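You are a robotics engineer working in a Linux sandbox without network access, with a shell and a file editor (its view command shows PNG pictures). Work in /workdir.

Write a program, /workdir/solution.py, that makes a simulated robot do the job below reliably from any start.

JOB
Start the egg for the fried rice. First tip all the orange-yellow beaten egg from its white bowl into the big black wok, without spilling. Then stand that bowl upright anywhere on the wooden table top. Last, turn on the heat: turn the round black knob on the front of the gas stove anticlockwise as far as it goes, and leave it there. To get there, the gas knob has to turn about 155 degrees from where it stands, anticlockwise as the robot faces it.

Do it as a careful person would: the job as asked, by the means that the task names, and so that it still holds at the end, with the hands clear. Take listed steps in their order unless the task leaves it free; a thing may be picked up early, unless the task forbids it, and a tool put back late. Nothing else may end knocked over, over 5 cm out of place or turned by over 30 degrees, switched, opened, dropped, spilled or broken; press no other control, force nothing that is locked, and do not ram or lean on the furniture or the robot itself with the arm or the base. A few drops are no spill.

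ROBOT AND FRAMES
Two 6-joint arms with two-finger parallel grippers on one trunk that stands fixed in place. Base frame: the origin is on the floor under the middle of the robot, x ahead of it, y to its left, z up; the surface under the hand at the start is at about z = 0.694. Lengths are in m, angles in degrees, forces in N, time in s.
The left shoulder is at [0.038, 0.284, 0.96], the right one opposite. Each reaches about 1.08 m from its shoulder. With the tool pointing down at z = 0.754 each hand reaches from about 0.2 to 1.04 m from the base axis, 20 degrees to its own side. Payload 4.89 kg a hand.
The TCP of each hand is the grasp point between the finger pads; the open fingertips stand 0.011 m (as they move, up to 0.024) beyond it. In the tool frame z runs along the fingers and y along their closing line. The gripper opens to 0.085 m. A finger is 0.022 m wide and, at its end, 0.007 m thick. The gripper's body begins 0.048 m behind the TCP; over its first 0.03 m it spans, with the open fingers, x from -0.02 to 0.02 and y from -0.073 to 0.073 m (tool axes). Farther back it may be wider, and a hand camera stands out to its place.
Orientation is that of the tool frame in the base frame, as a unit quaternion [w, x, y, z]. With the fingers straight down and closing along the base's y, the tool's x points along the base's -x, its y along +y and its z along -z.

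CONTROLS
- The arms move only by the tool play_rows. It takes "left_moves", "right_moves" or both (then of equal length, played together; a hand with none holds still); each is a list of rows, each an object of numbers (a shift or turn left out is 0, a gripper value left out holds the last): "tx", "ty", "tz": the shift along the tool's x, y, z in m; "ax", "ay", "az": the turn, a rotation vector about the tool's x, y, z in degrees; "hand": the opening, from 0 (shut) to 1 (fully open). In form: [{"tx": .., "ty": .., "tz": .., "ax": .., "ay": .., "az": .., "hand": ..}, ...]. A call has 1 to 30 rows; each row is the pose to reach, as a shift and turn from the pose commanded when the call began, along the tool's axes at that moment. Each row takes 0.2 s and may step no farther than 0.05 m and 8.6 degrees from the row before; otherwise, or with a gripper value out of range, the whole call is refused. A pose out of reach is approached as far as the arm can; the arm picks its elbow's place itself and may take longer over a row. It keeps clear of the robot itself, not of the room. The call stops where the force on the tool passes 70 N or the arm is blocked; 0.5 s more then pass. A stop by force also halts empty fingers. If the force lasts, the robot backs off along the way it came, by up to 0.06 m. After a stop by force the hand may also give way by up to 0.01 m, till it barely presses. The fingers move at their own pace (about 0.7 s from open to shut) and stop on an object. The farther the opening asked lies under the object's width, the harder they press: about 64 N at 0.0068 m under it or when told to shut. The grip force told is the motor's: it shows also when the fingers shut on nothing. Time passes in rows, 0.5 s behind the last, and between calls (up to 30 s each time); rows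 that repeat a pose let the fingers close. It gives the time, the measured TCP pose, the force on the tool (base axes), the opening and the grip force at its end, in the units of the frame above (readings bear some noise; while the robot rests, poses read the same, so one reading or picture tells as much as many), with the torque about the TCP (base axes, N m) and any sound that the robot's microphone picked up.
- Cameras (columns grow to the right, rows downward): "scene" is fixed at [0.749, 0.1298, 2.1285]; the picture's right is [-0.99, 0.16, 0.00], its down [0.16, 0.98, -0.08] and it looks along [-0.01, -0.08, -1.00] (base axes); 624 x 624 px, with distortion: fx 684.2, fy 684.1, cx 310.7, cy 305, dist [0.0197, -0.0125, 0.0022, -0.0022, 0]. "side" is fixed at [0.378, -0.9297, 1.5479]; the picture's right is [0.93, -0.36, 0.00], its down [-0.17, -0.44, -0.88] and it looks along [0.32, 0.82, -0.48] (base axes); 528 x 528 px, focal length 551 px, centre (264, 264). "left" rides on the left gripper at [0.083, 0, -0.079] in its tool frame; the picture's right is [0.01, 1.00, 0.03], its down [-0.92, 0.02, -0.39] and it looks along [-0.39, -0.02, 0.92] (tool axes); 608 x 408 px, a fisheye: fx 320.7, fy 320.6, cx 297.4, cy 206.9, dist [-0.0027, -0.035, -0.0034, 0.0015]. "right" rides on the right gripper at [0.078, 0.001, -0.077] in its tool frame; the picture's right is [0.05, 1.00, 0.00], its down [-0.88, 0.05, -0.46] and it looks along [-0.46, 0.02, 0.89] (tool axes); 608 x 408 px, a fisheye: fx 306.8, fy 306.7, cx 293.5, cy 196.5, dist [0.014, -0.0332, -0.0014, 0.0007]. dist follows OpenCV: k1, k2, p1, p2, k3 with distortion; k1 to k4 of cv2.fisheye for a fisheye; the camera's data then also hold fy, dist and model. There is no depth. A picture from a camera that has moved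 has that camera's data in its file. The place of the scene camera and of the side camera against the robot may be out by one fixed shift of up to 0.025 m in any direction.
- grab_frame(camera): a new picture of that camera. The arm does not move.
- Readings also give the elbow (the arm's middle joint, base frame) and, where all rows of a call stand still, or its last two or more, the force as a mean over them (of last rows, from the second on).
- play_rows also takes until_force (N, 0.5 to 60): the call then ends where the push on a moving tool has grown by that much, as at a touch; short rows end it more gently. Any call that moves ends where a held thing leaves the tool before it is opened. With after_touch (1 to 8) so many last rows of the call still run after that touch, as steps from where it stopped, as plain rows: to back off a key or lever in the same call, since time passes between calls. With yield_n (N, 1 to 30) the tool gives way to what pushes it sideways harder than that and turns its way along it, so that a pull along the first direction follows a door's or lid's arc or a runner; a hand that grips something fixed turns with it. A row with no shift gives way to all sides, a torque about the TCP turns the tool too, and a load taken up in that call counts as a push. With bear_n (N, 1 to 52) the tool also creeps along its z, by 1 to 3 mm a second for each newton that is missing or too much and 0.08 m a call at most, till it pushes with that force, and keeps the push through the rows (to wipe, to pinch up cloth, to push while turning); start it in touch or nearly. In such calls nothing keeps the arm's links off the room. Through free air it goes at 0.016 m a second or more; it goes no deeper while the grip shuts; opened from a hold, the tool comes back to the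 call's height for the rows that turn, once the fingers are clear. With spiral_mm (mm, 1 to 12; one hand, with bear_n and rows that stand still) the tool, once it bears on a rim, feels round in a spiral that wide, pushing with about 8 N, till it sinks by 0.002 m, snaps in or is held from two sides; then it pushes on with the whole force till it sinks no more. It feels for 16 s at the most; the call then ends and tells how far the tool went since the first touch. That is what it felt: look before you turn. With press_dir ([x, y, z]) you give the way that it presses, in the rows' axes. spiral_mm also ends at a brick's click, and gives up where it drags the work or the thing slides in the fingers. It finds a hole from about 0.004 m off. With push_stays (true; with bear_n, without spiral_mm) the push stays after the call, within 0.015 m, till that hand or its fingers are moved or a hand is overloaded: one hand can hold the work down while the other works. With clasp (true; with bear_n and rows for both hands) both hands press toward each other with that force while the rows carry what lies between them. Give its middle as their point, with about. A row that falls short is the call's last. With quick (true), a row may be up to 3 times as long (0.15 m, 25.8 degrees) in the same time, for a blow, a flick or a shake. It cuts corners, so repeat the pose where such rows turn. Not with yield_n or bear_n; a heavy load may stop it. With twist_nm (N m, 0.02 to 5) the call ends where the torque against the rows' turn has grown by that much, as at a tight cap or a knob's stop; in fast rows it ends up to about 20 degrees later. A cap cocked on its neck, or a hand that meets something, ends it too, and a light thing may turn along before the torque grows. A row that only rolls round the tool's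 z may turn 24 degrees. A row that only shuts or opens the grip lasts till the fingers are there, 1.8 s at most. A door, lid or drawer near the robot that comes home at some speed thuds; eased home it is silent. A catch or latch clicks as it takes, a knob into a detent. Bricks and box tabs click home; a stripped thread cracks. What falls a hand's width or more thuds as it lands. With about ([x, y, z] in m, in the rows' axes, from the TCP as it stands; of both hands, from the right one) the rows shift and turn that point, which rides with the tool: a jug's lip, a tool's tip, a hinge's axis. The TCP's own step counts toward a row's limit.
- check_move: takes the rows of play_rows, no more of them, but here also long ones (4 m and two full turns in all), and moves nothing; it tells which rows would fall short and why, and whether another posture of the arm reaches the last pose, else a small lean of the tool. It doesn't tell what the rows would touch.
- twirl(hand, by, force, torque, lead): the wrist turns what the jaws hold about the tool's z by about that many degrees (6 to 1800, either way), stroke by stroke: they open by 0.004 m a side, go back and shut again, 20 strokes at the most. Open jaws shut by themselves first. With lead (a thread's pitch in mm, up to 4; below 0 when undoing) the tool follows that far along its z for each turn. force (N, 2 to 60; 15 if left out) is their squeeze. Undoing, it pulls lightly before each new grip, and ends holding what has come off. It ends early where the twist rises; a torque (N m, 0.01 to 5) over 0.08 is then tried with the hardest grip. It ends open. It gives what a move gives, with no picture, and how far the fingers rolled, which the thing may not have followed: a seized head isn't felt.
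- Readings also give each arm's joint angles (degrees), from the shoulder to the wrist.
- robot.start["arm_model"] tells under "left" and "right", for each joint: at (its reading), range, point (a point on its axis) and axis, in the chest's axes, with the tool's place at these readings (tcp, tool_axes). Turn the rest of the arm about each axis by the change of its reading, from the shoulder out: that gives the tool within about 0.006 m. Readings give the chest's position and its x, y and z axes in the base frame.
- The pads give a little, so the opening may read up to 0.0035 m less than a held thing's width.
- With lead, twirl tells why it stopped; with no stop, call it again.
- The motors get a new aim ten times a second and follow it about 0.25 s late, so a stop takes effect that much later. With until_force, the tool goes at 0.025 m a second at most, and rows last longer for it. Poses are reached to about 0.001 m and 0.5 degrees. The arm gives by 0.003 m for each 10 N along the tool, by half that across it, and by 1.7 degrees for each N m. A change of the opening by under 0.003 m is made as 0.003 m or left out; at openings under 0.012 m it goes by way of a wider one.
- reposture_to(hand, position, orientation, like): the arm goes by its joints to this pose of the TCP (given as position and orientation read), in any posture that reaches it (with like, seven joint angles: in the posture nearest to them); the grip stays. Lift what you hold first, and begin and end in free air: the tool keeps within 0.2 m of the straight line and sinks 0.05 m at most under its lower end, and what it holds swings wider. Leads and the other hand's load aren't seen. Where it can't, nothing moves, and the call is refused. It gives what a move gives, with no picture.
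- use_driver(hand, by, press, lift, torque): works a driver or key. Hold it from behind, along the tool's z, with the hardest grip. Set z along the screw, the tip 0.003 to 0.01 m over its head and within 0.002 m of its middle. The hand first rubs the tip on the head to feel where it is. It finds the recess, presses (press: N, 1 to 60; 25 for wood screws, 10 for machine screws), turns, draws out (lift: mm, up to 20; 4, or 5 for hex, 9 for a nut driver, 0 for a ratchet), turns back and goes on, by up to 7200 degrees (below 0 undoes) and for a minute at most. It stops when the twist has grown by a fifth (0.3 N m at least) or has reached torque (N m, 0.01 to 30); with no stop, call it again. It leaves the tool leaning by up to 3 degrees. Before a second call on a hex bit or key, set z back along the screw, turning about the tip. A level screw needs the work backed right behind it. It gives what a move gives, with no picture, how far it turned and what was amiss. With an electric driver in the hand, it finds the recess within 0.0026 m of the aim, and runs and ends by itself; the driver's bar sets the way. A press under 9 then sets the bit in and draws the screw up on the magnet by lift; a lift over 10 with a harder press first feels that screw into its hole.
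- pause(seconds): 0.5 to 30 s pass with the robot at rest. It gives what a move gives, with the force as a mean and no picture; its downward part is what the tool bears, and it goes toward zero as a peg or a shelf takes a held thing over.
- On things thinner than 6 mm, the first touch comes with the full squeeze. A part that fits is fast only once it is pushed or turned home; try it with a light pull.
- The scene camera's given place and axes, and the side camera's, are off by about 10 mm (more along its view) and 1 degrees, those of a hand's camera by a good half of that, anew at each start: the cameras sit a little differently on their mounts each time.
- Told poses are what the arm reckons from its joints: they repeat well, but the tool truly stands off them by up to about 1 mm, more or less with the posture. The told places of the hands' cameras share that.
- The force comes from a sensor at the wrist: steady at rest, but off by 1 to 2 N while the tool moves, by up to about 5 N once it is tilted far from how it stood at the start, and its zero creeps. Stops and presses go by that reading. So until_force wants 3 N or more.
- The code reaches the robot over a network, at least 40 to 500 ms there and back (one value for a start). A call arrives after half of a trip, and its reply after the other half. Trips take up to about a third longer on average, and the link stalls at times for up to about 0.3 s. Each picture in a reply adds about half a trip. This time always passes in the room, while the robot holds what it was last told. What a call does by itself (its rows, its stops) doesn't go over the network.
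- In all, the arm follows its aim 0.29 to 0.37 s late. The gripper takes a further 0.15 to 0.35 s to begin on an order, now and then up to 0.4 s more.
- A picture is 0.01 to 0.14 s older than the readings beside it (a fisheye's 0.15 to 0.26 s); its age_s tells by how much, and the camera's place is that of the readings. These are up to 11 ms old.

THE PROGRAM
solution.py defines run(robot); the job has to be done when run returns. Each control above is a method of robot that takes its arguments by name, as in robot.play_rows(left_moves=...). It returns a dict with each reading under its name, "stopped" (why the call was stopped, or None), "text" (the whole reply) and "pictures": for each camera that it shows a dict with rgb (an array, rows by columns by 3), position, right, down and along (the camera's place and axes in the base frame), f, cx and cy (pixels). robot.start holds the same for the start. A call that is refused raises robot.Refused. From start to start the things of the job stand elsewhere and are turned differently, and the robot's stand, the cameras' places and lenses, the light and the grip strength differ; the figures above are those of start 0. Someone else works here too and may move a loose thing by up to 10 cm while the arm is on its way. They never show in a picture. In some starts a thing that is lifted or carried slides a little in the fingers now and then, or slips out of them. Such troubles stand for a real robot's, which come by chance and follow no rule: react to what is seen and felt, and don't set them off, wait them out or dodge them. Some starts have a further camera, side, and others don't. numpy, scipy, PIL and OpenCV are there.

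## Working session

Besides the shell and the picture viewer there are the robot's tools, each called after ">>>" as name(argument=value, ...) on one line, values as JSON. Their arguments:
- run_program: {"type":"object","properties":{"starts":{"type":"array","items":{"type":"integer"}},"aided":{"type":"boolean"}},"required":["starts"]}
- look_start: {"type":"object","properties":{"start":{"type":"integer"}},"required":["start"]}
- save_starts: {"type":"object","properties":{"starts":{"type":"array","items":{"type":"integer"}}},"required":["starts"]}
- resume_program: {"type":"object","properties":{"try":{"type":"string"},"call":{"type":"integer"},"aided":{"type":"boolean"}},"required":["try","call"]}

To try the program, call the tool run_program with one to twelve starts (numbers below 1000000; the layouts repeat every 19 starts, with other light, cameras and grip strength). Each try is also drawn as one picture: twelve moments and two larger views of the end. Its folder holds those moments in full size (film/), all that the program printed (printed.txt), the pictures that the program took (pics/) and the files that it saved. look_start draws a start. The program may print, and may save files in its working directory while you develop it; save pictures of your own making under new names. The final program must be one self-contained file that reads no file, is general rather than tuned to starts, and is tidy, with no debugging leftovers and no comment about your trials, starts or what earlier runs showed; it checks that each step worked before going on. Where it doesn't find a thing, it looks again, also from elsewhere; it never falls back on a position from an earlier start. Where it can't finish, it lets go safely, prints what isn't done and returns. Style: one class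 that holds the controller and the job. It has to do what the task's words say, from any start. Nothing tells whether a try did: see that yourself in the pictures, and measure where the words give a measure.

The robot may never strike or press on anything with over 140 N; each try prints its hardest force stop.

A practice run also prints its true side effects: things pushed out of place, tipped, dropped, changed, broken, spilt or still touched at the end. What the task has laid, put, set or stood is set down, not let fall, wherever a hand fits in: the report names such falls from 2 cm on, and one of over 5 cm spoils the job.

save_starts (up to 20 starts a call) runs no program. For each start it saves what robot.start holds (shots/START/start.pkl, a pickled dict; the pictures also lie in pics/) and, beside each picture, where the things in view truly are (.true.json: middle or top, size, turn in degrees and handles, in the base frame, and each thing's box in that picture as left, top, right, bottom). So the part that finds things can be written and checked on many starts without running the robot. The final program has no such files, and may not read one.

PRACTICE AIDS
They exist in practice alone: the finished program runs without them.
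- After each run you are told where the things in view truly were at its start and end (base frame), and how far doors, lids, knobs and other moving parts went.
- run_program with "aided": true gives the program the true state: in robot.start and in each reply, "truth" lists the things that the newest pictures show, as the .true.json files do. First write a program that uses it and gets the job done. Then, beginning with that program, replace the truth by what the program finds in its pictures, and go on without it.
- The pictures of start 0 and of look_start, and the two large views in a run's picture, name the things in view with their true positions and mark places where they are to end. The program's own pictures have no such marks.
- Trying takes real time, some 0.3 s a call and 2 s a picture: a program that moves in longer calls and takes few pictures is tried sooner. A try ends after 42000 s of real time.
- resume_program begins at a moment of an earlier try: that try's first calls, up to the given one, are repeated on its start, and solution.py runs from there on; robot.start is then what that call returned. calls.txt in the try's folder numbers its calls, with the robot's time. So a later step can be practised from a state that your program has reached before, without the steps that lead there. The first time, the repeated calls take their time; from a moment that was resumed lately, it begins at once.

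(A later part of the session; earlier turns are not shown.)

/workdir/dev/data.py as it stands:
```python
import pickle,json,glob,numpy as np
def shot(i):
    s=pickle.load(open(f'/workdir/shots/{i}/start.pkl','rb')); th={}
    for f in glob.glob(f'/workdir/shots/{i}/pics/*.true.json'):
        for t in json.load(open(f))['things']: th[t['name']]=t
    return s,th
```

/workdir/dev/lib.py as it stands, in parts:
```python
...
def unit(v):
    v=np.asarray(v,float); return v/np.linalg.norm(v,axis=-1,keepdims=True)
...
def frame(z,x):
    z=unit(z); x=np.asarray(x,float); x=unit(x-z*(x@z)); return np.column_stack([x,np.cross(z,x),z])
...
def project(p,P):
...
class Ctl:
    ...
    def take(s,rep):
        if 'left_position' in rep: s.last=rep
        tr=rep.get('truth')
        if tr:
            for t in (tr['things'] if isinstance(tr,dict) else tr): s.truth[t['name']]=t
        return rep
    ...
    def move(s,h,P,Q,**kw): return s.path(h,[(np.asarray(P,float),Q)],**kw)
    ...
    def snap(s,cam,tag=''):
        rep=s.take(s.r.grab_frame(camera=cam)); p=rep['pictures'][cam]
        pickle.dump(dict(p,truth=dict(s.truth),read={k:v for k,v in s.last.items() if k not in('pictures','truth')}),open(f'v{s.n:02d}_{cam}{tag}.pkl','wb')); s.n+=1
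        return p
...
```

View /workdir/pics/m1.png

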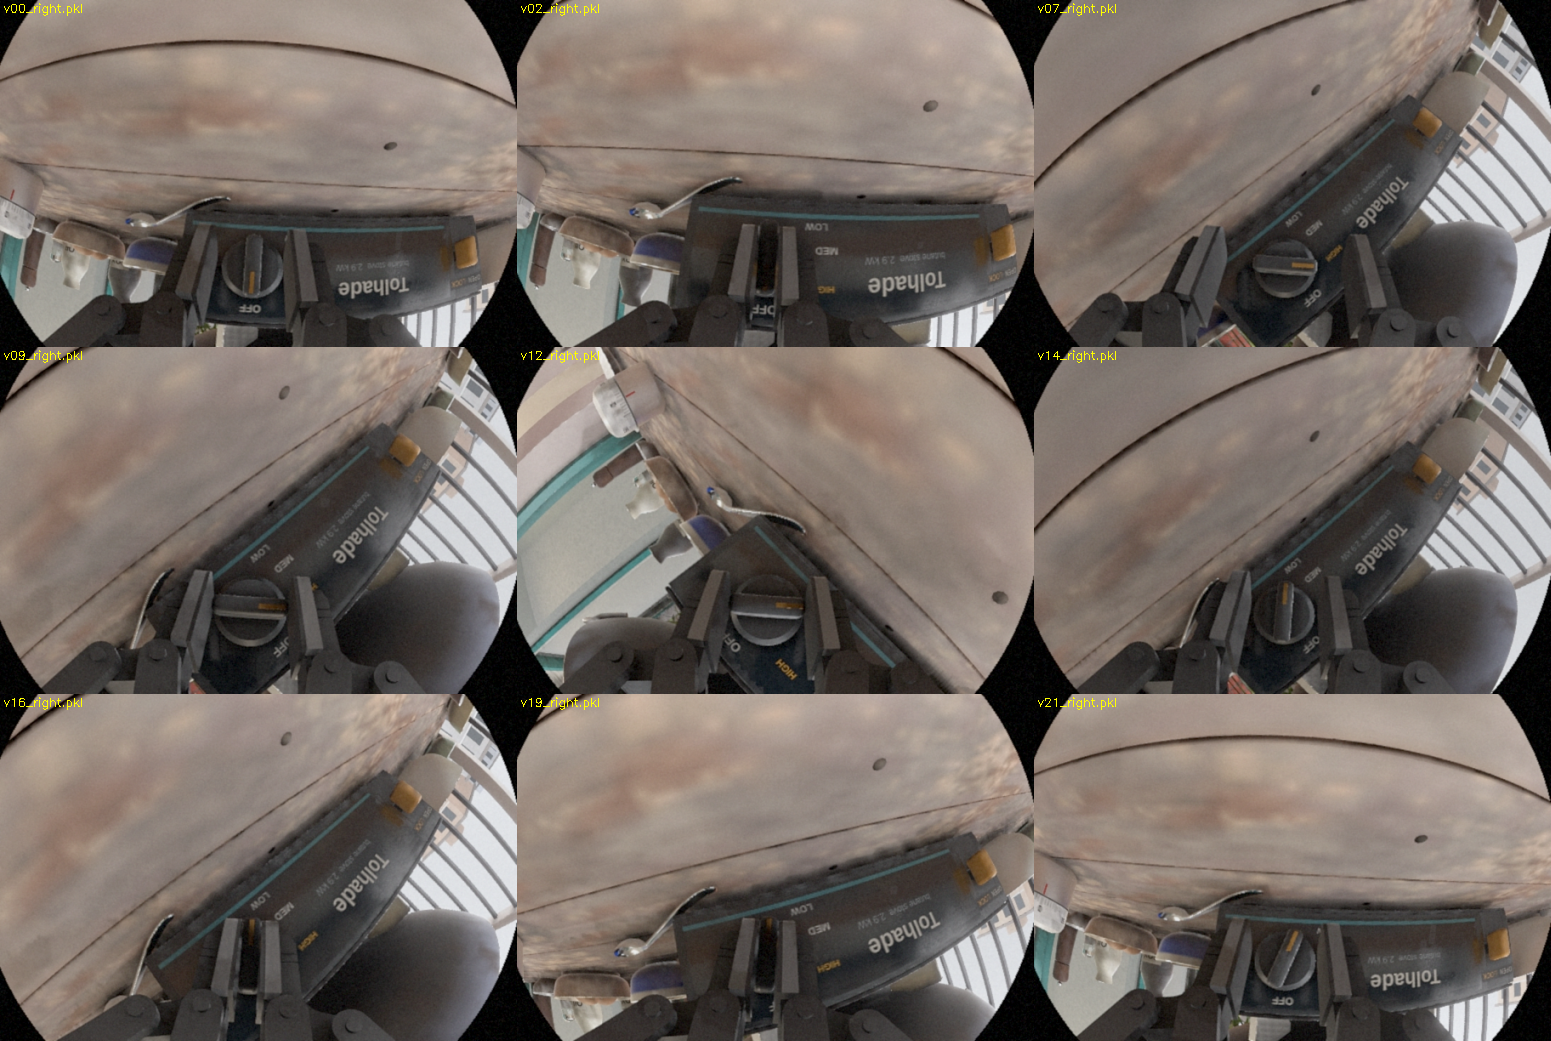

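```bash
cd /workdir; cat > solution.py <<'E'
def run(robot):
    for _ in range(6): robot.pause(seconds=30)
E
```

```text
(no output)
```

>>> run_program(starts=[2,0,5,9])

```text
start 2: the program ran to its end; ended at 185 s after 6 calls; force stops 0; side effects: none; picture: runs/006_start2/film.png
truly, at the start (base frame, m): white egg bowl middle [0.5, 0.421, 0.726], turned 20.0 degrees; wok middle [0.918, -0.056, 0.876], turned -95.0 degrees; gas knob middle [0.68, -0.104, 0.741], turned to 0.0 degrees (shut 0.0, open 160.0)
truly, at the end (base frame, m): white egg bowl middle [0.5, 0.421, 0.726], turned 20.0 degrees; wok middle [0.918, -0.056, 0.876], turned -95.0 degrees; gas knob middle [0.68, -0.104, 0.741], turned to 0.0 degrees (shut 0.0, open 160.0)
truly, parts that move: gas knob turns from 0 (shut) to 160 (open) degrees: 0 at the start, 0 to 0 on the way, 0 at the end

start 0: the program ran to its end; ended at 185 s after 6 calls; force stops 0; side effects: none; picture: runs/006_start0/film.png
truly, at the start (base frame, m): white egg bowl middle [0.565, 0.097, 0.723], turned 32.0 degrees; wok middle [0.918, 0.024, 0.871], turned -88.0 degrees; gas knob middle [0.69, -0.05, 0.737], turned to 0.0 degrees (shut 0.0, open 160.0)
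truly, at the end (base frame, m): white egg bowl middle [0.565, 0.097, 0.723], turned 32.0 degrees; wok middle [0.918, 0.024, 0.871], turned -88.0 degrees; gas knob middle [0.69, -0.05, 0.737], turned to 0.0 degrees (shut 0.0, open 160.0)
truly, parts that move: gas knob turns from 0 (shut) to 160 (open) degrees: 0 at the start, 0 to 0 on the way, 0 at the end

start 5: the program ran to its end; ended at 185 s after 6 calls; force stops 0; side effects: none; picture: runs/006_start5/film.png
truly, at the start (base frame, m): white egg bowl middle [0.425, 0.451, 0.843], turned -120.0 degrees; wok middle [0.854, -0.128, 1.016], turned -93.0 degrees; gas knob middle [0.583, -0.194, 0.86], turned to 0.0 degrees (shut 0.0, open 160.0)
truly, at the end (base frame, m): white egg bowl middle [0.425, 0.451, 0.843], turned -120.0 degrees; wok middle [0.854, -0.128, 1.016], turned -93.0 degrees; gas knob middle [0.583, -0.194, 0.86], turned to 0.0 degrees (shut 0.0, open 160.0)
truly, parts that move: gas knob turns from 0 (shut) to 160 (open) degrees: 0 at the start, 0 to 0 on the way, 0 at the end

start 9: the program ran to its end; ended at 185 s after 6 calls; force stops 0; side effects: none; picture: runs/006_start9/film.png
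truly, at the start (base frame, m): white egg bowl middle [0.452, 0.094, 0.742], turned 129.0 degrees; wok middle [0.897, 0.046, 0.893], turned -86.0 degrees; gas knob middle [0.668, -0.038, 0.757], turned to 0.0 degrees (shut 0.0, open 160.0)
truly, at the end (base frame, m): white egg bowl middle [0.452, 0.094, 0.742], turned 129.0 degrees; wok middle [0.897, 0.046, 0.893], turned -86.0 degrees; gas knob middle [0.668, -0.038, 0.757], turned to 0.0 degrees (shut 0.0, open 160.0)
truly, parts that move: gas knob turns from 0 (shut) to 160 (open) degrees: 0 at the start, 0 to 0 on the way, 0 at the end
```

```bash
cd /workdir/dev; cat > e4.py <<'E'
def run(robot):
    c=Ctl(robot); h='right'
    k=c.truth['gas knob']; K=np.array(k['pivot']); n=unit(k['axis'])
    al=np.radians(55); R0=frame(-n*np.cos(al)-Z*np.sin(al),n)
    c.move(h,K+n*.14+Z*.15,R0); c.move(h,K+n*.08+Z*.04,R0)
    for i in range(7):
        c.snap(h); print(c.last['t'],c.truth['cartridge lock slider']['now']); c.take(robot.pause(seconds=30))
E
cat lib.py e4.py > ../solution.py
```

```text
(no output)
```

>>> run_program(starts=[2], aided=true)

```text
start 2: the program ran to its end; ended at 224 s after 16 calls; force stops 0; side effects: none; picture: runs/007_start2/film.png
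truly, at the start (base frame, m): white egg bowl middle [0.5, 0.421, 0.726], turned 20.0 degrees; wok middle [0.918, -0.056, 0.876], turned -95.0 degrees; gas knob middle [0.68, -0.104, 0.741], turned to 0.0 degrees (shut 0.0, open 160.0)
truly, at the end (base frame, m): white egg bowl middle [0.5, 0.421, 0.726], turned 20.0 degrees; wok middle [0.918, -0.056, 0.876], turned -95.0 degrees; gas knob middle [0.68, -0.104, 0.741], turned to 0.0 degrees (shut 0.0, open 160.0); cartridge bay lid middle [0.736, -0.037, 0.776], turned to -0.0 degrees (shut 0.0, open 105.0); teaspoon middle [0.709, -0.175, 0.704], turned -59.0 degrees; cartridge lock slider middle [0.722, 0.055, 0.737], slid to 0.0208 (shut 0.0, open 0.022); dial middle [0.657, -0.318, 0.742], turned to 0.0 degrees (shut 0.0, open 355.0); kitchen timer middle [0.657, -0.318, 0.714], turned -151.0 degrees; blue paste bowl middle [0.842, -0.24, 0.721], turned -91.0 degrees; gas stove middle [0.868, -0.045, 0.76], turned -95.0 degrees; chopstick middle [0.465, -0.438, 0.701], turned -100.0 degrees; egg middle [0.84, -0.377, 0.724], turned 163.0 degrees; beige egg dish middle [0.854, -0.377, 0.717], turned -95.0 degrees; egg middle [0.882, -0.381, 0.724], turned 163.0 degrees; brown dish middle [0.621, 0.3, 0.713], turned -91.0 degrees; steel rice bowl middle [0.827, 0.245, 0.738], turned -140.0 degrees
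truly, parts that move: gas knob turns from 0 (shut) to 160 (open) degrees: 0 at the start, 0 to 0 on the way, 0 at the end; cartridge bay lid turns from 0 (shut) to 105 (open) degrees: -0 at the start, -0 to -0 on the way, -0 at the end; cartridge lock slider slides from 0 (shut) to 22 (open) mm: 20.8 at the start, 20.8 to 20.8 on the way, 20.8 at the end; dial turns from 0 (shut) to 355 (open) degrees: 0 at the start, 0 to 0 on the way, 0 at the end
5.0 0.0208
36.2 0.0208
67.5 0.0208
98.7 0.0208
130.0 0.0208
161.2 0.0208
192.5 0.0208
```

```bash
cd /workdir; ls . dev runs; cd dev; cat > kin.py <<'E'
from lib import *
class Kin:
    def __init__(s,start,h):
        m=start['arm_model'][h]; P=np.array(m['point'])+start['chest position']; A=np.array(m['axis']); tcp=np.array(m['tcp'])+start['chest position']
        v=unit(A[1]); flat=lambda d:np.linalg.norm(np.cross(d,v))
        s.base=P[0]; s.side=1 if h=='left' else -1
        s.upper=flat(P[3]-P[1]); s.fore=flat(P[4]-P[3]); s.off=(P[0]-tcp)@v if 0 else (P[0]-P[5])@v
        s.link=abs((P[6]-P[5])@A[5]); s.tool=abs((tcp-P[5])@A[6])
    def ik(s,p,R):
        z=R[...,2]; c=p-s.tool*z; d=c-s.base; r=np.hypot(d[...,0],d[...,1])
        az=np.arctan2(d[...,1],d[...,0])+np.arcsin(np.clip(s.off/r,-1,1))
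        u=np.stack([np.cos(az),np.sin(az),0*az],-1); v=np.cross(Z,u); dot=lambda a,b:(a*b).sum(-1)
        a=unit(np.cross(z,v)); w=d-s.link*a; x,y=dot(w,u),w[...,2]
        bend=np.arccos(np.clip((x*x+y*y-s.upper**2-s.fore**2)/(2*s.upper*s.fore),-1,1))
        lift=np.arctan2(x,y)-np.arctan2(s.fore*np.sin(bend),s.upper+s.fore*np.cos(bend))
        pitch=lift+bend+np.arctan2(a[...,2],dot(a,u))
        swing=np.arccos(np.clip(-s.side*dot(z,v),-1,1))
        roll=s.side*np.arctan2(dot(R[...,1],a),-dot(R[...,0],a))
        return np.degrees(np.stack([s.side*az,lift,0*az,bend,pitch,swing,roll],-1))
if __name__=='__main__':
    from data import *
    st,_=shot(0)
    for h,fs in (('left',glob.glob('../runs/004_start0/v*left.pkl')[:4]+['../runs/002_start0/v07_left.pkl']),('right',glob.glob('../runs/005_start2/v*.pkl')[:3]+['../runs/004_start0/v29_right.pkl'])):
        k=Kin(st,h); print(vars(k))
        for f in fs:
            r=pickle.load(open(f,'rb'))['read']; w,x,y,z=r[h+'_orientation']
            print(k.ik(np.array(r[h+'_position']),Rot.from_quat([x,y,z,w]).as_matrix()).round(1),r[h+'_joint angles'])
    ims=[]
    for i in (1,3,18):
        p=shot(i)[0]['pictures']['scene']
        A,B=np.meshgrid(np.arange(.7,-.7,-.003),np.arange(.5,-.4,-.003)); uv=project(p,np.stack([B,A,A*0+.7975],-1)).astype(np.float32)
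        im=cv2.remap(p['rgb'],uv[...,0],uv[...,1],cv2.INTER_LINEAR)[:,:,::-1].copy()
        for a in np.arange(0,467,100/3):
            for b in np.arange(0,300,100/3): cv2.circle(im,(int(a),int(b)),1,(0,255,0),-1)
        ims.append(im)
    cv2.imwrite('../pics/m1.png',np.hstack(ims))
E
python3 kin.py
```

```text
.:
dev
mont.py
pics
runs
shots
solution.py
start0
tab.py

dev:
data.py
e1.py
e2.py
e3.py
e4.py
lib.py
m1.py
m2.py
m3.py
mv.py

runs:
002_start0
004_start0
005_start2
006_start0
006_start2
006_start5
006_start9
007_start2
{'base': array([0.06  , 0.4199, 0.96  ]), 'side': 1, 'upper': np.float64(0.4249820994976105), 'fore': np.float64(0.392038670786272), 'off': np.float64(0.1340213985300519), 'link': np.float64(0.09999072999999999), 'tool': np.float64(0.2420374)}
[-30.8  37.   -0.   82.4 102.2  99.9   4.8] [30.8, 37.0, 0.0, 82.4, 102.1, 99.9, -4.8]
[-29.1  40.5  -0.   92.3 116.1 100.5   6.5] [29.1, 40.5, 0.0, 92.3, 116.1, 100.5, -6.4]
[-23.5  66.5  -0.    0.   48.   94.9 -10.8] [23.5, 65.6, 0.0, 1.8, 49.0, 94.9, 10.9]
[-29.1  38.2  -0.   91.7 113.  100.1   6.4] [29.1, 38.2, 0.0, 91.6, 113.0, 100.1, -6.4]
[  8.3  35.9   0.  122.8 150.7  45.9 101.3] [-8.3, 35.9, 0.0, 122.8, 150.6, 45.9, -101.4]
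{'base': array([ 0.06  , -0.4201,  0.96  ]), 'side': -1, 'upper': np.float64(0.42502260374112594), 'fore': np.float64(0.39197373556276754), 'off': np.float64(-0.13401369345630476), 'link': np.float64(0.09995178000000002), 'tool': np.float64(0.24207084999999998)}
[-22.1  45.7   0.  110.8 188.9 104.9 -22. ] [22.0, 45.6, 0.0, 110.9, 188.8, 104.9, 22.1]
[-26.8  47.3   0.  105.2 177.9 118.7 -19.9] [26.8, 47.2, 0.0, 105.2, 177.9, 118.7, 19.9]
[ -6.4  54.6   0.  121.7 225.4  62.7 -38.5] [6.4, 54.6, 0.0, 121.7, 225.4, 62.7, 38.5]
[ 20.7  15.2  -0.  112.6 150.6  20.7  66. ] [-20.7, 15.2, 0.0, 112.6, 150.7, 20.7, -65.9]
```

View /workdir/pics/m1.png

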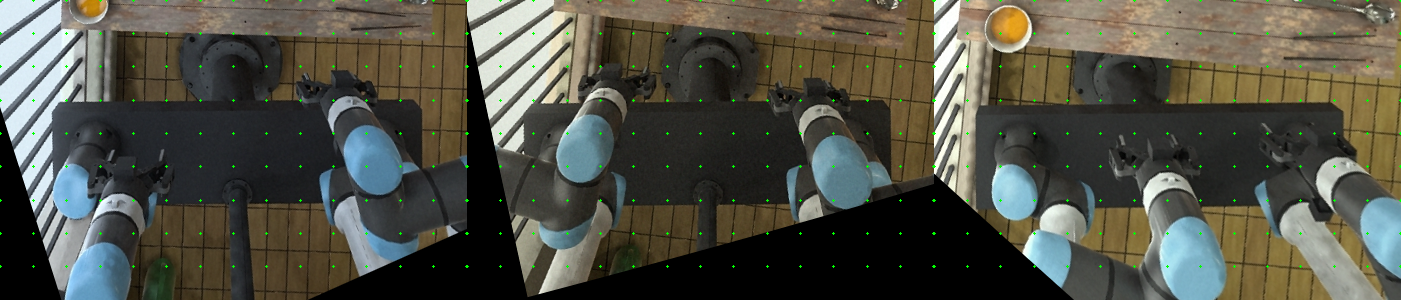

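```bash
mkdir -p /workdir/dev/src; cd /workdir/dev/src; cat > 00_head.py <<'E'
"""Pour the beaten egg into the wok, stand the bowl on the table, turn the gas knob to its stop.

A pose is a pair (position, rotation matrix) in the base frame; most helpers also take stacks
of them. Lengths are in metres, angles in degrees.
"""
import itertools
from types import SimpleNamespace

import cv2
import numpy as np
from scipy import ndimage
from scipy.optimize import least_squares
from scipy.spatial.transform import Rotation, Slerp

AHEAD, LEFT, UP = np.eye(3)


class EggCook:
    """The controller and the job. A step that cannot be finished raises RuntimeError."""

    # The hand, in the tool frame.
    FULL_GAP = 0.085
    TIP_REACH = 0.024
    FINGER_HALF_WIDTH = 0.011
    CAMERA_PLACE = np.array([0.08, 0.0, -0.078])
    HAND_BALLS = np.array([[0.0, 0.045, -0.05, 0.022], [0.0, -0.045, -0.05, 0.022],
                           [0.0, 0.0, -0.1, 0.045], [0.0, 0.0, -0.16, 0.045],
                           [-0.045, 0.0, -0.105, 0.03], [0.085, 0.0, -0.09, 0.026]])

    # The pinch on the bowl's rim, and the pour.
    WALL_THICKNESS = 0.004
    WALL_SLANT = 10.0
    PINCH_LEAN = 28.0
    POUR_TILT = 125.0

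    # The stove at size 1; its true size is measured.
    LABEL_SIZE = np.array([0.112, 0.042])
    LABEL_HEIGHT = 0.077
    LABEL_TO_KNOB = np.array([0.058, -0.067, -0.034])
    BAR_WIDTH, BAR_LENGTH, BAR_DEPTH = 0.008, 0.033, 0.015
    POINTER_RADIUS = 0.008
    KNOB_TRAVEL = 155.0
    KNOB_PITCH = 55.0

    def __init__(self, robot):
        self.robot = robot
        self.state = robot.start
        self.arms = {hand: self.arm_geometry(hand) for hand in ("left", "right")}
        self.mounts = {camera: np.zeros(6) for camera in ("left", "right", "scene")}
        self.views = {camera: [dict(robot.start["pictures"][camera], camera=camera)]
                      for camera in self.mounts}
        self.rest_height = min(self.pose(hand)[0][2] for hand in self.arms)
        self.table = self.wok = self.stove = self.bowl = self.held = None
        self.hand = "left"

E
cat > 10_geom.py <<'E'
    # ---------------------------------------------------------------- geometry

    @staticmethod
    def unit(vector):
        return vector / (np.linalg.norm(vector, axis=-1, keepdims=True) + 1e-12)

    @staticmethod
    def dot(a, b):
        return (a * b).sum(-1)

    @staticmethod
    def flat(vector):
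        return vector * np.array([1.0, 1.0, 0.0])

    @staticmethod
    def heading(vector):
        return np.degrees(np.arctan2(vector[..., 1], vector[..., 0]))

    @staticmethod
    def wrap(angle):
        return (angle + 180.0) % 360.0 - 180.0

    @staticmethod
    def grid(*values):
        """Every combination of the values, as one flat array for each argument."""
        return [axis.ravel() for axis in np.meshgrid(*values, indexing="ij")]

    @staticmethod
    def turn(axis, angle=1.0):
        """Rotation matrices of the rotation vectors axis * angle."""
        vector = np.asarray(angle, float)[..., None] * axis
        matrices = Rotation.from_rotvec(vector.reshape(-1, 3), degrees=True).as_matrix()
        return matrices.reshape(vector.shape + (3,))

    def frame(self, z, x):
        """The axes that have this z, and an x as near to the given one as can be."""
        z = self.unit(z)
        y = self.unit(np.cross(z, x))
        return np.stack([np.cross(y, z), y, z], -1)

    def arm_geometry(self, hand):
        model = self.robot.start["arm_model"][hand]
        point, axis = np.array(model["point"]), np.array(model["axis"])
        return SimpleNamespace(
            side=1.0 if hand == "left" else -1.0,
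            base=point[0] + self.robot.start["chest position"],
            upper=np.linalg.norm(np.cross(point[3] - point[1], axis[1])),
            fore=np.linalg.norm(np.cross(point[4] - point[3], axis[1])),
            offset=(point[0] - point[5]) @ axis[1],
            link=abs((point[6] - point[5]) @ axis[5]),
            tool=abs((np.array(model["tcp"]) - point[5]) @ axis[6]),
            limits=np.delete(np.array(model["range"]), 2, axis=0))

    def posture(self, hand, position, axes):
        """Closed-form inverse kinematics: the joint angles, and balls that cover the arm."""
        arm = self.arms[hand]
        along = axes[..., 2]
        wrist = position - arm.tool * along
        span = self.flat(wrist - arm.base)
        swivel = np.radians(self.heading(span)) + np.arcsin(
            np.clip(arm.offset / np.linalg.norm(span, axis=-1), -1, 1))
        out = np.stack([np.cos(swivel), np.sin(swivel), 0 * swivel], -1)
        across = np.cross(UP, out)
        link = self.unit(np.cross(along, across))
        knuckle = wrist - arm.link * link
        x, z = self.dot(knuckle - arm.base, out), (knuckle - arm.base)[..., 2]
        bend = np.arccos(np.clip(
            (x * x + z * z - arm.upper ** 2 - arm.fore ** 2) / (2 * arm.upper * arm.fore), -1, 1))
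        lift = np.arctan2(x, z) - np.arctan2(arm.fore * np.sin(bend),
                                             arm.upper + arm.fore * np.cos(bend))
        pitch = lift + bend + np.arctan2(link[..., 2], self.dot(link, out))
        swing = np.arccos(np.clip(-arm.side * self.dot(along, across), -1, 1))
        roll = np.arctan2(self.dot(axes[..., 1], link), -self.dot(axes[..., 0], link))
        joints = np.stack([-arm.side * swivel, lift, bend, pitch, swing, -arm.side * roll], -1)
        elbow = arm.base + arm.upper * (np.sin(lift)[..., None] * out
                                        + np.cos(lift)[..., None] * UP)
        motor = knuckle + 1.08 * arm.offset * across
        balls = [(wrist, 0.058), (knuckle, 0.058), (motor, 0.052), ((motor + elbow) / 2, 0.045),
                 (elbow, 0.065)]
        return np.degrees(joints), balls

    def table_axes(self):
        """Columns: out of the stove's front, along that front to the left, and up."""
        out = self.stove.out if self.stove else -AHEAD
        return np.column_stack([out, np.cross(out, UP), UP])

    def room(self, points):
        """Distance from points to the table, the wok, the stove, the robot's shelf and the sides.

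        To the sides, only the space that the robot's shelf or the bowl spans counts as free.
        """
        out, left, _ = self.table_axes().T
        height = points[..., 2]
        reach = 0.53 * abs(left[1])
        spans = [-reach, reach] + ([self.bowl.home @ left + sign * (self.bowl.radius + 0.02)
                                    for sign in (-1, 1)] if self.bowl else [])
        spans += [self.wok.centre @ left + sign * 1.7 * self.wok.radius for sign in (-1, 1)]
        belly = np.linalg.norm(points - self.wok.centre - 0.4 * self.wok.radius * UP, axis=-1)
        gaps = [height - self.table,
                np.maximum(belly - 1.08 * self.wok.radius, height - self.wok.top),
                np.maximum(points[..., 0] - 0.17, height - self.arms["left"].base[2] - 0.07),
                max(spans) - points @ left, points @ left - min(spans)]
        if self.stove:
            local = (points - self.stove.label) / self.stove.size
            gaps.append(self.stove.size * np.max(
                [local @ out - 0.04, np.abs(local @ left) - 0.125, local[..., 2]], axis=0))
        return np.min(gaps, axis=0)

    def margin(self, hand, position, axes):
        """How safe poses are: the least gap to the room, or to a joint's end at 2 mm a degree."""
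        joints, balls = self.posture(hand, position, axes)
        low, high = self.arms[hand].limits.T.copy()
        low[2], high[2], low[4], high[4] = 10.0, 162.0, 12.0, 168.0
        gaps = [0.002 * np.minimum(joints - low, high - joints).min(-1)]
        gaps += [centre[..., 2] - radius - self.table - 0.03 for centre, radius in balls]
        balls += [(position + axes @ ball[:3], ball[3]) for ball in self.HAND_BALLS]
        gaps += [self.room(centre) - radius for centre, radius in balls]
        return np.min(gaps, axis=0)

E
cat > 20_motion.py <<'E'
    # ---------------------------------------------------------------- motion

    def pose(self, hand):
        w, x, y, z = self.state[hand + "_orientation"]
        return (np.array(self.state[hand + "_position"]),
                Rotation.from_quat([x, y, z, w]).as_matrix())

    def gap(self, hand):
        return self.state[hand + "_finger_gap"]

    def force(self, hand):
        return np.array(self.state[hand + "_wrist_force"])

    def wait(self, seconds):
        self.state = self.robot.pause(seconds=seconds)

    def set_gap(self, hand, gap):
        self.state = self.robot.play_rows(**{hand + "_moves": [{"hand": gap / self.FULL_GAP}] * 3})

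    @staticmethod
    def route(poses, speed=1.0, spin=200.0):
        """The time that a path through poses takes, and its poses as a function of 0 to 1."""
        points = np.array([pose[0] for pose in poses])
        turns = Rotation.from_matrix([pose[1] for pose in poses])
        legs = np.maximum(np.linalg.norm(np.diff(points, axis=0), axis=1) / speed,
                          np.degrees((turns[1:] * turns[:-1].inv()).magnitude()) / spin)
        times = np.r_[0.0, np.cumsum(legs + 1e-6)]
        knots = times / times[-1]

        def poses_at(shares):
            places = np.column_stack([np.interp(shares, knots, column) for column in points.T])
            return places, Slerp(knots, turns)(np.clip(shares, 0, 1)).as_matrix()
        return times[-1], poses_at

    def play(self, hand, poses, speed=0.24, spin=41.0, gap=None, **stops):
        """Move through poses, easing in and out of each call. Returns why it stopped, or None."""
        seconds, poses_at = self.route([self.pose(hand), *poses], speed, spin)
        calls = int(np.ceil(seconds / 0.2 / 28))
        pace = np.convolve(np.ones(int(np.ceil(seconds / 0.2 / calls))), np.ones(3))
        for call in range(calls):
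            position, axes = self.pose(hand)
            places, turns = poses_at((call + np.cumsum(pace) / pace.sum()) / calls)
            steps = np.hstack([(places - position) @ axes,
                               Rotation.from_matrix(axes.T @ turns).as_rotvec(degrees=True)])
            grip = {} if gap is None else {"hand": gap / self.FULL_GAP}
            rows = [dict(zip(("tx", "ty", "tz", "ax", "ay", "az"), step.tolist()), **grip)
                    for step in steps]
            self.state = self.robot.play_rows(**{hand + "_moves": rows}, **stops)
            if self.state["stopped"]:
                return self.state["stopped"]
            if np.linalg.norm(self.pose(hand)[0] - places[-1]) > 0.012:
                return "the hand fell short of its aim"
        return None

    def move(self, hand, poses, **options):
        """Play a path that has to be free."""
        stopped = self.play(hand, poses, **options)
        if stopped:
            raise RuntimeError(f"the {hand} arm did not get through: {stopped}")

    def path_margin(self, hand, poses):
        return self.margin(hand, *self.route(poses)[1](np.linspace(0, 1, 60))).min()

    def rest_pose(self, hand):
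        return (np.array([0.34, 0.29 * self.arms[hand].side, self.rest_height]),
                self.frame(-UP, -AHEAD))

    def travel(self, hand, goal, gap=None):
        """Take the empty hand to a pose: straight, or by the shortest detour that is safe."""
        start = self.pose(hand)
        middle, axes = (part[0] for part in self.route([start, goal])[1]([0.5]))
        shifts = np.column_stack(self.grid((0, -0.08, 0.08), (0, -0.1, 0.1), (0, 0.08, 0.2)))
        paths = [[(middle + shift, via), goal] for via in (axes, self.rest_pose(hand)[1])
                 for shift in sorted(shifts, key=np.linalg.norm)]
        enough = min(0.025, self.margin(hand, *start), self.margin(hand, *goal)) - 0.005
        path = max(paths, key=lambda poses: min(enough, self.path_margin(hand, [start, *poses])))
        if self.path_margin(hand, [start, *path]) < min(0.0, enough):
            raise RuntimeError(f"the {hand} arm has no free way")
        self.move(hand, path, gap=gap)

    def park(self, hand):
        self.travel(hand, self.rest_pose(hand))

    def viewpoint(self, hand, target, distance, heading, slope, spin):
        """The safe pose nearest to a wished look at the target.

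        The line of sight runs along the heading, slope degrees off straight down, and the hand
        is turned about it by spin.
        """
        sight = self.turn(UP, heading) @ self.turn(LEFT, -slope) @ -UP
        axes = self.turn(-sight, spin) @ self.frame(sight, -AHEAD) @ self.turn(LEFT, 14.0)
        changes = np.column_stack(self.grid(*[np.arange(-48.0, 49.0, 8.0)] * 3))
        axes = self.turn(changes) @ axes
        places = target - axes @ (self.CAMERA_PLACE + distance * self.turn(LEFT, -14.0) @ UP)
        margins = np.minimum(self.margin(hand, places, axes), self.room(places) - 0.03)
        best = np.argmax(1e4 * np.minimum(margins, 0.03)
                         - np.linalg.norm(changes * [1, 1, 0.4], axis=1))
        if margins[best] < 0.005:
            raise RuntimeError("there is no safe place to look from")
        return places[best], axes[best]

E
cat > 50_plan.py <<'E'
    # ---------------------------------------------------------------- plans

    def pinch_pose(self, bearing, lean):
        """The pose that pinches the bowl's wall at this bearing, leaning along the rim."""
        radial = self.turn(UP, bearing) @ AHEAD
        tangent = np.cross(UP, radial)
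        axes = (self.turn(tangent, self.WALL_SLANT) @ self.turn(radial, lean)
                @ self.frame(0 * radial - UP, -tangent))
        slant = np.radians(np.abs(lean))
        inside = (self.bowl.bite - self.FINGER_HALF_WIDTH * np.sin(slant)) / np.cos(slant)
        rim = self.bowl.centre + (self.bowl.radius - self.WALL_THICKNESS / 2) * radial
        centring = -0.5 * inside * np.sin(np.radians(lean))
        return (rim + centring[..., None] * tangent
                + (inside - self.TIP_REACH)[..., None] * axes[..., 2]), axes

    def plan_pinch(self):
        """Choose the bearing and lean that leave the most room to the arm and the outer finger."""
        bearings, leans = self.grid(np.arange(-180.0, 180.0, 5.0),
                                    (self.PINCH_LEAN, -self.PINCH_LEAN))
        places, axes = self.pinch_pose(bearings, leans)
        margins = np.min([self.margin(self.hand, places + lift * UP, axes)
                          for lift in (0.0, 0.05, 0.1)], axis=0)
        finger = places + 0.02 * self.turn(UP, bearings) @ AHEAD
        margins = np.minimum(margins, self.room(finger) - 0.012)
        homeward = self.heading(self.arms[self.hand].base - self.wok.centre)
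        swivel = np.abs(self.wrap(self.heading(-axes[..., 2]) - homeward))
        roll = np.abs(self.posture(self.hand, places, axes)[0][:, 5])
        crowding = self.crowding(finger) + self.crowding(places + axes @ self.CAMERA_PLACE)
        best = np.argmax(2e4 * np.minimum(margins, 0.025) - 0.5 * swivel - 0.5 * roll
                         - 60 * crowding - 60 * (leans < 0))
        if margins[best] < 0.0:
            raise RuntimeError("the bowl's rim cannot be reached safely")
        return bearings[best], leans[best]

    def carry_pose(self, centre, heading):
        """The pose that holds the bowl level, its rim's middle here, the wrist to this heading."""
        axes = self.turn(UP, heading) @ self.frame(self.held.axis, -UP).T
        return centre - axes @ self.held.centre, axes

    def pour_poses(self, plan, tilts):
        """Poses that tip the bowl about a point of its lip, which stays over the wok.

        The plan holds the wrist's heading at the outset, the lip's bearing from it, how far the
        bowl swivels while it tips, how far short of the wok's middle the lip is, and its rise.
        """
        heading, bearing, swivel, short, rise = (np.asarray(part)[..., None] for part in plan)
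        share = tilts / self.POUR_TILT
        bowl_axes = self.turn(UP, heading + bearing + swivel * share) @ self.turn(LEFT, tilts)
        axes = bowl_axes @ self.carry_pose(UP, -bearing)[1]
        homeward = self.unit(self.flat(self.arms[self.hand].base - self.wok.centre))
        height = 0.025 + rise * share + self.bowl.height * np.cos(np.radians(tilts)).clip(0)
        lip = self.wok.centre + short[..., None] * homeward + height[..., None] * UP
        return lip - self.bowl.radius * bowl_axes[..., 0] - axes @ self.held.centre, axes

    def plan_pour(self, heading):
        """Choose the lowest, most central and plainest pour that the arm can do throughout."""
        homeward = self.heading(self.arms[self.hand].base - self.wok.centre)
        plans = self.grid(homeward + np.arange(-90, 91, 22.5), np.arange(-75, 76, 25),
                          np.arange(-120, 121, 30), self.wok.radius * np.array([0.15, 0.3, 0.42]),
                          (0.0, 0.03, 0.07))
        places, axes = self.pour_poses(plans, np.linspace(0, self.POUR_TILT, 9))
        margins = self.margin(self.hand, places, axes).min(-1)
        jumps = np.abs(np.diff(self.posture(self.hand, places, axes)[0], axis=1)).max((1, 2))
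        first, _, swivel, short, rise = plans
        best = np.argmax(3e4 * np.minimum(margins, 0.022) - 1500 * short - 2000 * rise - 3 * jumps
                         - 0.4 * np.abs(swivel) - 0.2 * np.abs(self.wrap(first - heading)))
        if margins[best] < 0.003:
            raise RuntimeError("the arm cannot tip the bowl over the wok")
        return [part[best] for part in plans]

    def knob_pose(self, roll, back=0.0):
        """The pose that has the fingertips' corners beside the knob's bar.

        The knob is too low for a level hand, so the hand slopes down to it and rolls on a cone
        about the knob's axis.
        """
        out, pitch = self.stove.out, np.radians(self.KNOB_PITCH)
        axes = self.frame(-np.cos(pitch) * out - np.sin(pitch) * UP, out)
        corner = axes @ np.array([-self.FINGER_HALF_WIDTH, 0.0, self.TIP_REACH])
        aim = (back + 0.003 - self.BAR_DEPTH * self.stove.size) * out - 0.0015 * UP
        rolled = self.turn(out, roll)
        return self.stove.knob + rolled @ (aim - corner), rolled @ axes

    def plan_knob(self):
        """Choose the hand, and the roll at which the quarter turn that suits it best begins."""
        def worth(choice):
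            hand, first = choice
            margin = self.margin(hand, *self.knob_pose(first + np.linspace(0, 90, 10))).min()
            return min(margin, 0.012) - 1e-4 * abs(first + 45) + 0.005 * (hand != self.hand)
        return max(itertools.product(self.arms, (-55, -50, -45, -40, -35)), key=worth)

E
cd ..; cat > tplan.py <<'E'
import glob,time,sys
exec(''.join(open(f).read() for f in sorted(glob.glob('src/*.py'))))
from data import *
class Fake:
    def __init__(s,st): s.start=st
def setup(i,shift=(0,0)):
    st,th=shot(i); c=EggCook(Fake(st)); b=th['white egg bowl'];w=th['wok'];k=th['gas knob']; s=w['size'][0]/.475
    H=np.array(w['handles']); l=c.unit(H[0]-H[1]); n=np.cross(UP,l); K=np.array(k['pivot'])
    c.table=b['foot_top_z'][0]; W=np.array(w['centre']); W[2]=c.table+.222*s
    c.wok=SimpleNamespace(centre=W,radius=.21*s,top=w['foot_top_z'][1])
    c.stove=SimpleNamespace(out=n,size=s,knob=K+n*.024*s,label=K+s*(-.034*n+.067*l+.034*UP))
    B=np.array(b['centre'])+shift[0]*n+shift[1]*l; B[2]=b['foot_top_z'][1]
    c.bowl=SimpleNamespace(centre=B,home=B,radius=.0568*s,height=.0565*s,bite=.021)
    c.crowding=lambda p:0*p[...,0]
    return c,K,l,n,s
if __name__=='__main__':
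  for i in range(19):
    c,K,l,n,s=setup(i); h='left'
    be,le=c.plan_pinch(); P,R=c.pinch_pose(be,le); q,balls=c.posture(h,P,R)
    rail=min(.635*s-(b-K)@l-r for b,r in balls)
    c.held=SimpleNamespace(centre=R.T@(c.bowl.centre-P),axis=R.T@UP); hd=c.heading(-R[:,2])
    t=time.time(); pl=c.plan_pour(hd); t=time.time()-t; pp=c.pour_poses(pl,np.linspace(0,125,26)); Q=c.posture(h,*pp)[0]
    kh,f=c.plan_knob()
    print(i,'pinch',be,le,'hd',round(hd),'m %.3f rail %.3f'%(c.margin(h,P,R),rail),'| pour',np.round(pl,2).tolist(),'m %.3f'%c.margin(h,*pp).min(),Q[0].astype(int),Q[-1].astype(int),'| knob',kh,f,'%.3f'%c.margin(kh,*c.knob_pose(f+np.linspace(0,90,10))).min())
  print(t)
E
python3 tplan.py
```

```text
0 pinch -115.0 28.0 hd 173 m 0.075 rail 0.217 | pour [200.23, -75.0, 0.0, 0.09, 0.07] m 0.015 [ 26  58  32 112 111  22] [ 13  62  75 265  86  78] | knob right -45 0.023
1 pinch -70.0 28.0 hd -142 m 0.028 rail 0.068 | pour [195.66, -75.0, 0.0, 0.09, 0.07] m 0.012 [ 31  57  31 109 111  22] [ 18  58  78 264  86  79] | knob right -45 0.022
2 pinch -65.0 28.0 hd -137 m 0.029 rail 0.083 | pour [173.49, -75.0, 30.0, 0.09, 0.07] m 0.013 [ 29  52  43 123 101   0] [ 22  66  65 258  95  72] | knob right -45 0.023
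3 pinch -70.0 28.0 hd -142 m 0.026 rail 0.047 | pour [169.27, -75.0, 30.0, 0.09, 0.07] m 0.013 [ 34  51  45 124 101   0] [ 26  65  66 259  95  72] | knob right -45 0.023
4 pinch -120.0 28.0 hd 168 m 0.031 rail 0.159 | pour [146.82, -75.0, 30.0, 0.1, 0.07] m 0.006 [ 32  45  37 112  89 -21] [ 16  55  63 248  70  91] | knob right -45 0.023
5 pinch -65.0 28.0 hd -137 m 0.025 rail 0.064 | pour [167.89, -75.0, 0.0, 0.1, 0.07] m 0.007 [ 36  50  25 102 101   1] [ 13  49  71 253  61 100] | knob right -45 0.022
6 pinch -110.0 28.0 hd 178 m 0.059 rail 0.139 | pour [171.84, -75.0, 30.0, 0.09, 0.07] m 0.010 [ 31  52  39 118 101   0] [ 23  62  67 256  95  72] | knob right -45 0.022
7 pinch -75.0 28.0 hd -147 m 0.025 rail 0.211 | pour [173.13, -75.0, 0.0, 0.1, 0.07] m 0.006 [ 31  47  36 111 101   0] [  8  52  72 257  61 100] | knob right -45 0.023
8 pinch -80.0 28.0 hd -152 m 0.035 rail 0.085 | pour [128.53, -75.0, 60.0, 0.1, 0.07] m 0.007 [ 23  42  45 114  76 -45] [ 16  61  55 245  79  84] | knob right -45 0.022
9 pinch -90.0 28.0 hd -162 m 0.031 rail 0.246 | pour [178.42, -75.0, 30.0, 0.09, 0.07] m 0.012 [ 25  41  61 130 101   0] [ 16  57  81 266  95  72] | knob right -45 0.023
10 pinch -115.0 28.0 hd 173 m 0.081 rail 0.205 | pour [128.56, -75.0, 60.0, 0.1, 0.07] m 0.006 [ 23  36  56 119  76 -45] [ 15  56  66 250  78  85] | knob right -45 0.023
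11 pinch -70.0 28.0 hd -142 m 0.033 rail 0.044 | pour [201.69, -75.0, 0.0, 0.09, 0.07] m 0.014 [ 25  53  37 112 111  22] [ 12  57  80 266  86  79] | knob right -45 0.023
12 pinch -105.0 28.0 hd -177 m 0.052 rail 0.151 | pour [173.6, -75.0, 30.0, 0.09, 0.07] m 0.012 [ 29  66  16 110 101   0] [ 22  72  50 250  96  71] | knob right -45 0.023
13 pinch -105.0 28.0 hd -177 m 0.069 rail 0.434 | pour [168.64, -75.0, 30.0, 0.09, 0.07] m 0.014 [ 34  64  22 114 101   0] [ 27  73  50 251  96  71] | knob right -45 0.007
14 pinch -75.0 28.0 hd -147 m 0.032 rail 0.191 | pour [220.21, -75.0, 0.0, 0.09, 0.07] m 0.008 [ 29  60  24  96 117  45] [ 26  60  77 268 112  58] | knob right -45 0.023
15 pinch -50.0 28.0 hd -122 m 0.029 rail 0.128 | pour [178.54, -75.0, 0.0, 0.1, 0.07] m 0.006 [ 26  39  47 114 101   1] [  1  46  80 261  60 101] | knob right -45 0.023
16 pinch -95.0 28.0 hd -167 m 0.028 rail 0.216 | pour [225.53, -75.0, 0.0, 0.09, 0.07] m 0.006 [ 23  56  30  97 117  45] [ 20  56  82 269 112  58] | knob right -45 0.022Traceback (most recent call last):
  File "/workdir/dev/tplan.py", line 22, in <module>
    t=time.time(); pl=c.plan_pour(hd); t=time.time()-t; pp=c.pour_poses(pl,np.linspace(0,125,26)); Q=c.posture(h,*pp)[0]
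                      ~~~~~~~~~~~^^^^
  File "<string>", line 343, in plan_pour
RuntimeError: the arm cannot tip the bowl over the wok
```

```bash
cd /workdir/dev; sed -i 's/- 60 \* (leans < 0))/- 2000 * (leans > 0))/' src/50_plan.py; python3 tplan.py | cut -d'|' -f1,2
```

```text
0 pinch -165.0 -28.0 hd -93 m 0.076 rail 0.237 | pour [132.73, 75.0, 0.0, 0.09, 0.07] m 0.012 [  4  45  56 124  70 161] [ 19  64  71 263  98  97] 
1 pinch -130.0 -28.0 hd -58 m 0.037 rail 0.077 | pour [105.66, 75.0, 0.0, 0.09, 0.07] m 0.012 [  8  56  30 100  63 138] [ 13  58  78 266  72 117] 
2 pinch -135.0 -28.0 hd -63 m 0.034 rail 0.089 | pour [128.49, 75.0, -30.0, 0.09, 0.07] m 0.013 [  9  51  44 118  70 162] [ 11  66  63 261  65 123] 
3 pinch -135.0 -28.0 hd -63 m 0.033 rail 0.054 | pour [124.27, 75.0, -30.0, 0.09, 0.07] m 0.013 [ 13  51  45 119  70 162] [ 15  66  64 262  65 123] Traceback (most recent call last):
  File "/workdir/dev/tplan.py", line 22, in <module>
    t=time.time(); pl=c.plan_pour(hd); t=time.time()-t; pp=c.pour_poses(pl,np.linspace(0,125,26)); Q=c.posture(h,*pp)[0]
                      ~~~~~~~~~~~^^^^
  File "<string>", line 343, in plan_pour
RuntimeError: the arm cannot tip the bowl over the wok
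```

```bash
cd /workdir/dev; sed -i 's/- 2000 \* (leans > 0))/- 60 * (leans < 0))/; s/np.arange(-75, 76, 25)/np.arange(90, 271, 22.5)/; s/np.arange(-120, 121, 30)/np.arange(-125, 126, 25)/' src/50_plan.py; python3 tplan.py | cut -d'|' -f2-;  sed -i 's/- 60 \* (leans < 0))/- 2000 * (leans > 0))/' src/50_plan.py; python3 tplan.py | cut -d'|' -f1,2; sed -i 's/- 2000 \* (leans > 0))/- 60 * (leans < 0))/' src/50_plan.py
```

```text
 pour [177.73, 225.0, 75.0, 0.03, 0.03] m 0.016 [ 26  46  55 129 101   0] [  2  61  69 236  51 132] | knob right -45 0.023
 pour [195.66, 225.0, 50.0, 0.07, 0.03] m 0.032 [ 33  52  39 112 112  24] [  4  55  76 238  47 134] | knob right -45 0.022
 pour [195.99, 247.5, 25.0, 0.09, 0.03] m 0.025 [ 32  61  24 106 111  24] [  7  60  73 248  57 119] | knob right -45 0.023
 pour [191.77, 247.5, 25.0, 0.09, 0.03] m 0.026 [ 37  60  27 108 111  24] [ 11  60  74 248  57 119] | knob right -45 0.023
 pour [146.82, 270.0, 50.0, 0.1, 0.07] m 0.030 [ 32  42  43 115  89 -21] [ 16  50  69 241  71  99] | knob right -45 0.023
 pour [167.89, 247.5, 50.0, 0.1, 0.03] m 0.021 [ 37  41  41 109 102   2] [ 12  42  82 238  58 118] | knob right -45 0.022
 pour [171.84, 247.5, 50.0, 0.09, 0.03] m 0.023 [ 32  45  50 123 101   1] [  9  56  76 246  60 117] | knob right -45 0.022
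 pour [173.13, 247.5, 50.0, 0.07, 0.07] m 0.024 [ 32  45  39 112 102   1] [  8  45  76 235  59 117] | knob right -45 0.023
 pour [151.03, 270.0, 50.0, 0.1, 0.07] m 0.029 [ 27  48  35 113  89 -21] [ 13  57  60 239  72  99] | knob right -45 0.022
 pour [200.92, 225.0, 75.0, 0.03, 0.03] m 0.016 [ 28  54  35 110 112  24] [  9  51  86 240  81 124] | knob right -45 0.023
 pour [173.56, 270.0, 25.0, 0.1, 0.07] m 0.022 [ 31  56  20 104 101   1] [ 11  52  69 244  68 101] | knob right -45 0.023
 pour [179.19, 225.0, 100.0, 0.03, 0.03] m 0.016 [ 24  43  58 128 101   0] [ 10  52  84 238  85 123] | knob right -45 0.023
 pour [173.6, 247.5, 50.0, 0.09, 0.03] m 0.025 [ 30  56  36 119 101   0] [  9  65  62 240  62 116] | knob right -45 0.023
 pour [168.64, 247.5, 50.0, 0.09, 0.03] m 0.027 [ 35  55  39 122 101   0] [ 14  66  62 242  62 116] | knob right -45 0.007
 pour [197.71, 225.0, 75.0, 0.03, 0.03] m 0.019 [ 31  50  46 116 112  24] [ 12  51  90 244  81 124] | knob right -45 0.023
 pour [201.04, 225.0, 50.0, 0.1, 0.03] m 0.025 [ 29  43  39 102 112  26] [ -4  39  86 234  44 135] | knob right -45 0.023
 pour [225.53, 225.0, 25.0, 0.07, 0.03] m 0.031 [ 27  56  29  95 118  49] [ -6  50  87 246  41 137] | knob right -45 0.022
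 pour [225.52, 225.0, 50.0, 0.03, 0.03] m 0.017 [ 26  60  22  92 118  49] [  4  47  97 247  76 126] | knob right -45 0.023
 pour [171.51, 247.5, 50.0, 0.1, 0.03] m 0.018 [ 34  45  34 107 102   2] [  9  44  77 236  59 118] | knob right -45 0.023
0.1302640438079834
0 pinch -165.0 -28.0 hd -93 m 0.076 rail 0.237 | pour [110.23, 112.5, -25.0, 0.09, 0.03] m 0.026 [  2  52  42 106  62 136] [ 21  57  82 250  99  70] 
1 pinch -130.0 -28.0 hd -58 m 0.037 rail 0.077 | pour [105.66, 112.5, -25.0, 0.09, 0.03] m 0.023 [  6  50  40 103  62 135] [ 25  54  84 249  99  70] 
2 pinch -135.0 -28.0 hd -63 m 0.034 rail 0.089 | pour [105.99, 112.5, -25.0, 0.09, 0.03] m 0.025 [  7  60  24  98  63 137] [ 25  60  74 245  99  70] 
3 pinch -135.0 -28.0 hd -63 m 0.033 rail 0.054 | pour [101.77, 112.5, -25.0, 0.09, 0.03] m 0.026 [ 11  59  27  99  63 137] [ 29  60  75 246  99  70] Traceback (most recent call last):
  File "/workdir/dev/tplan.py", line 22, in <module>
    t=time.time(); pl=c.plan_pour(hd); t=time.time()-t; pp=c.pour_poses(pl,np.linspace(0,125,26)); Q=c.posture(h,*pp)[0]
                      ~~~~~~~~~~~^^^^
  File "<string>", line 343, in plan_pour
RuntimeError: the arm cannot tip the bowl over the wok
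```

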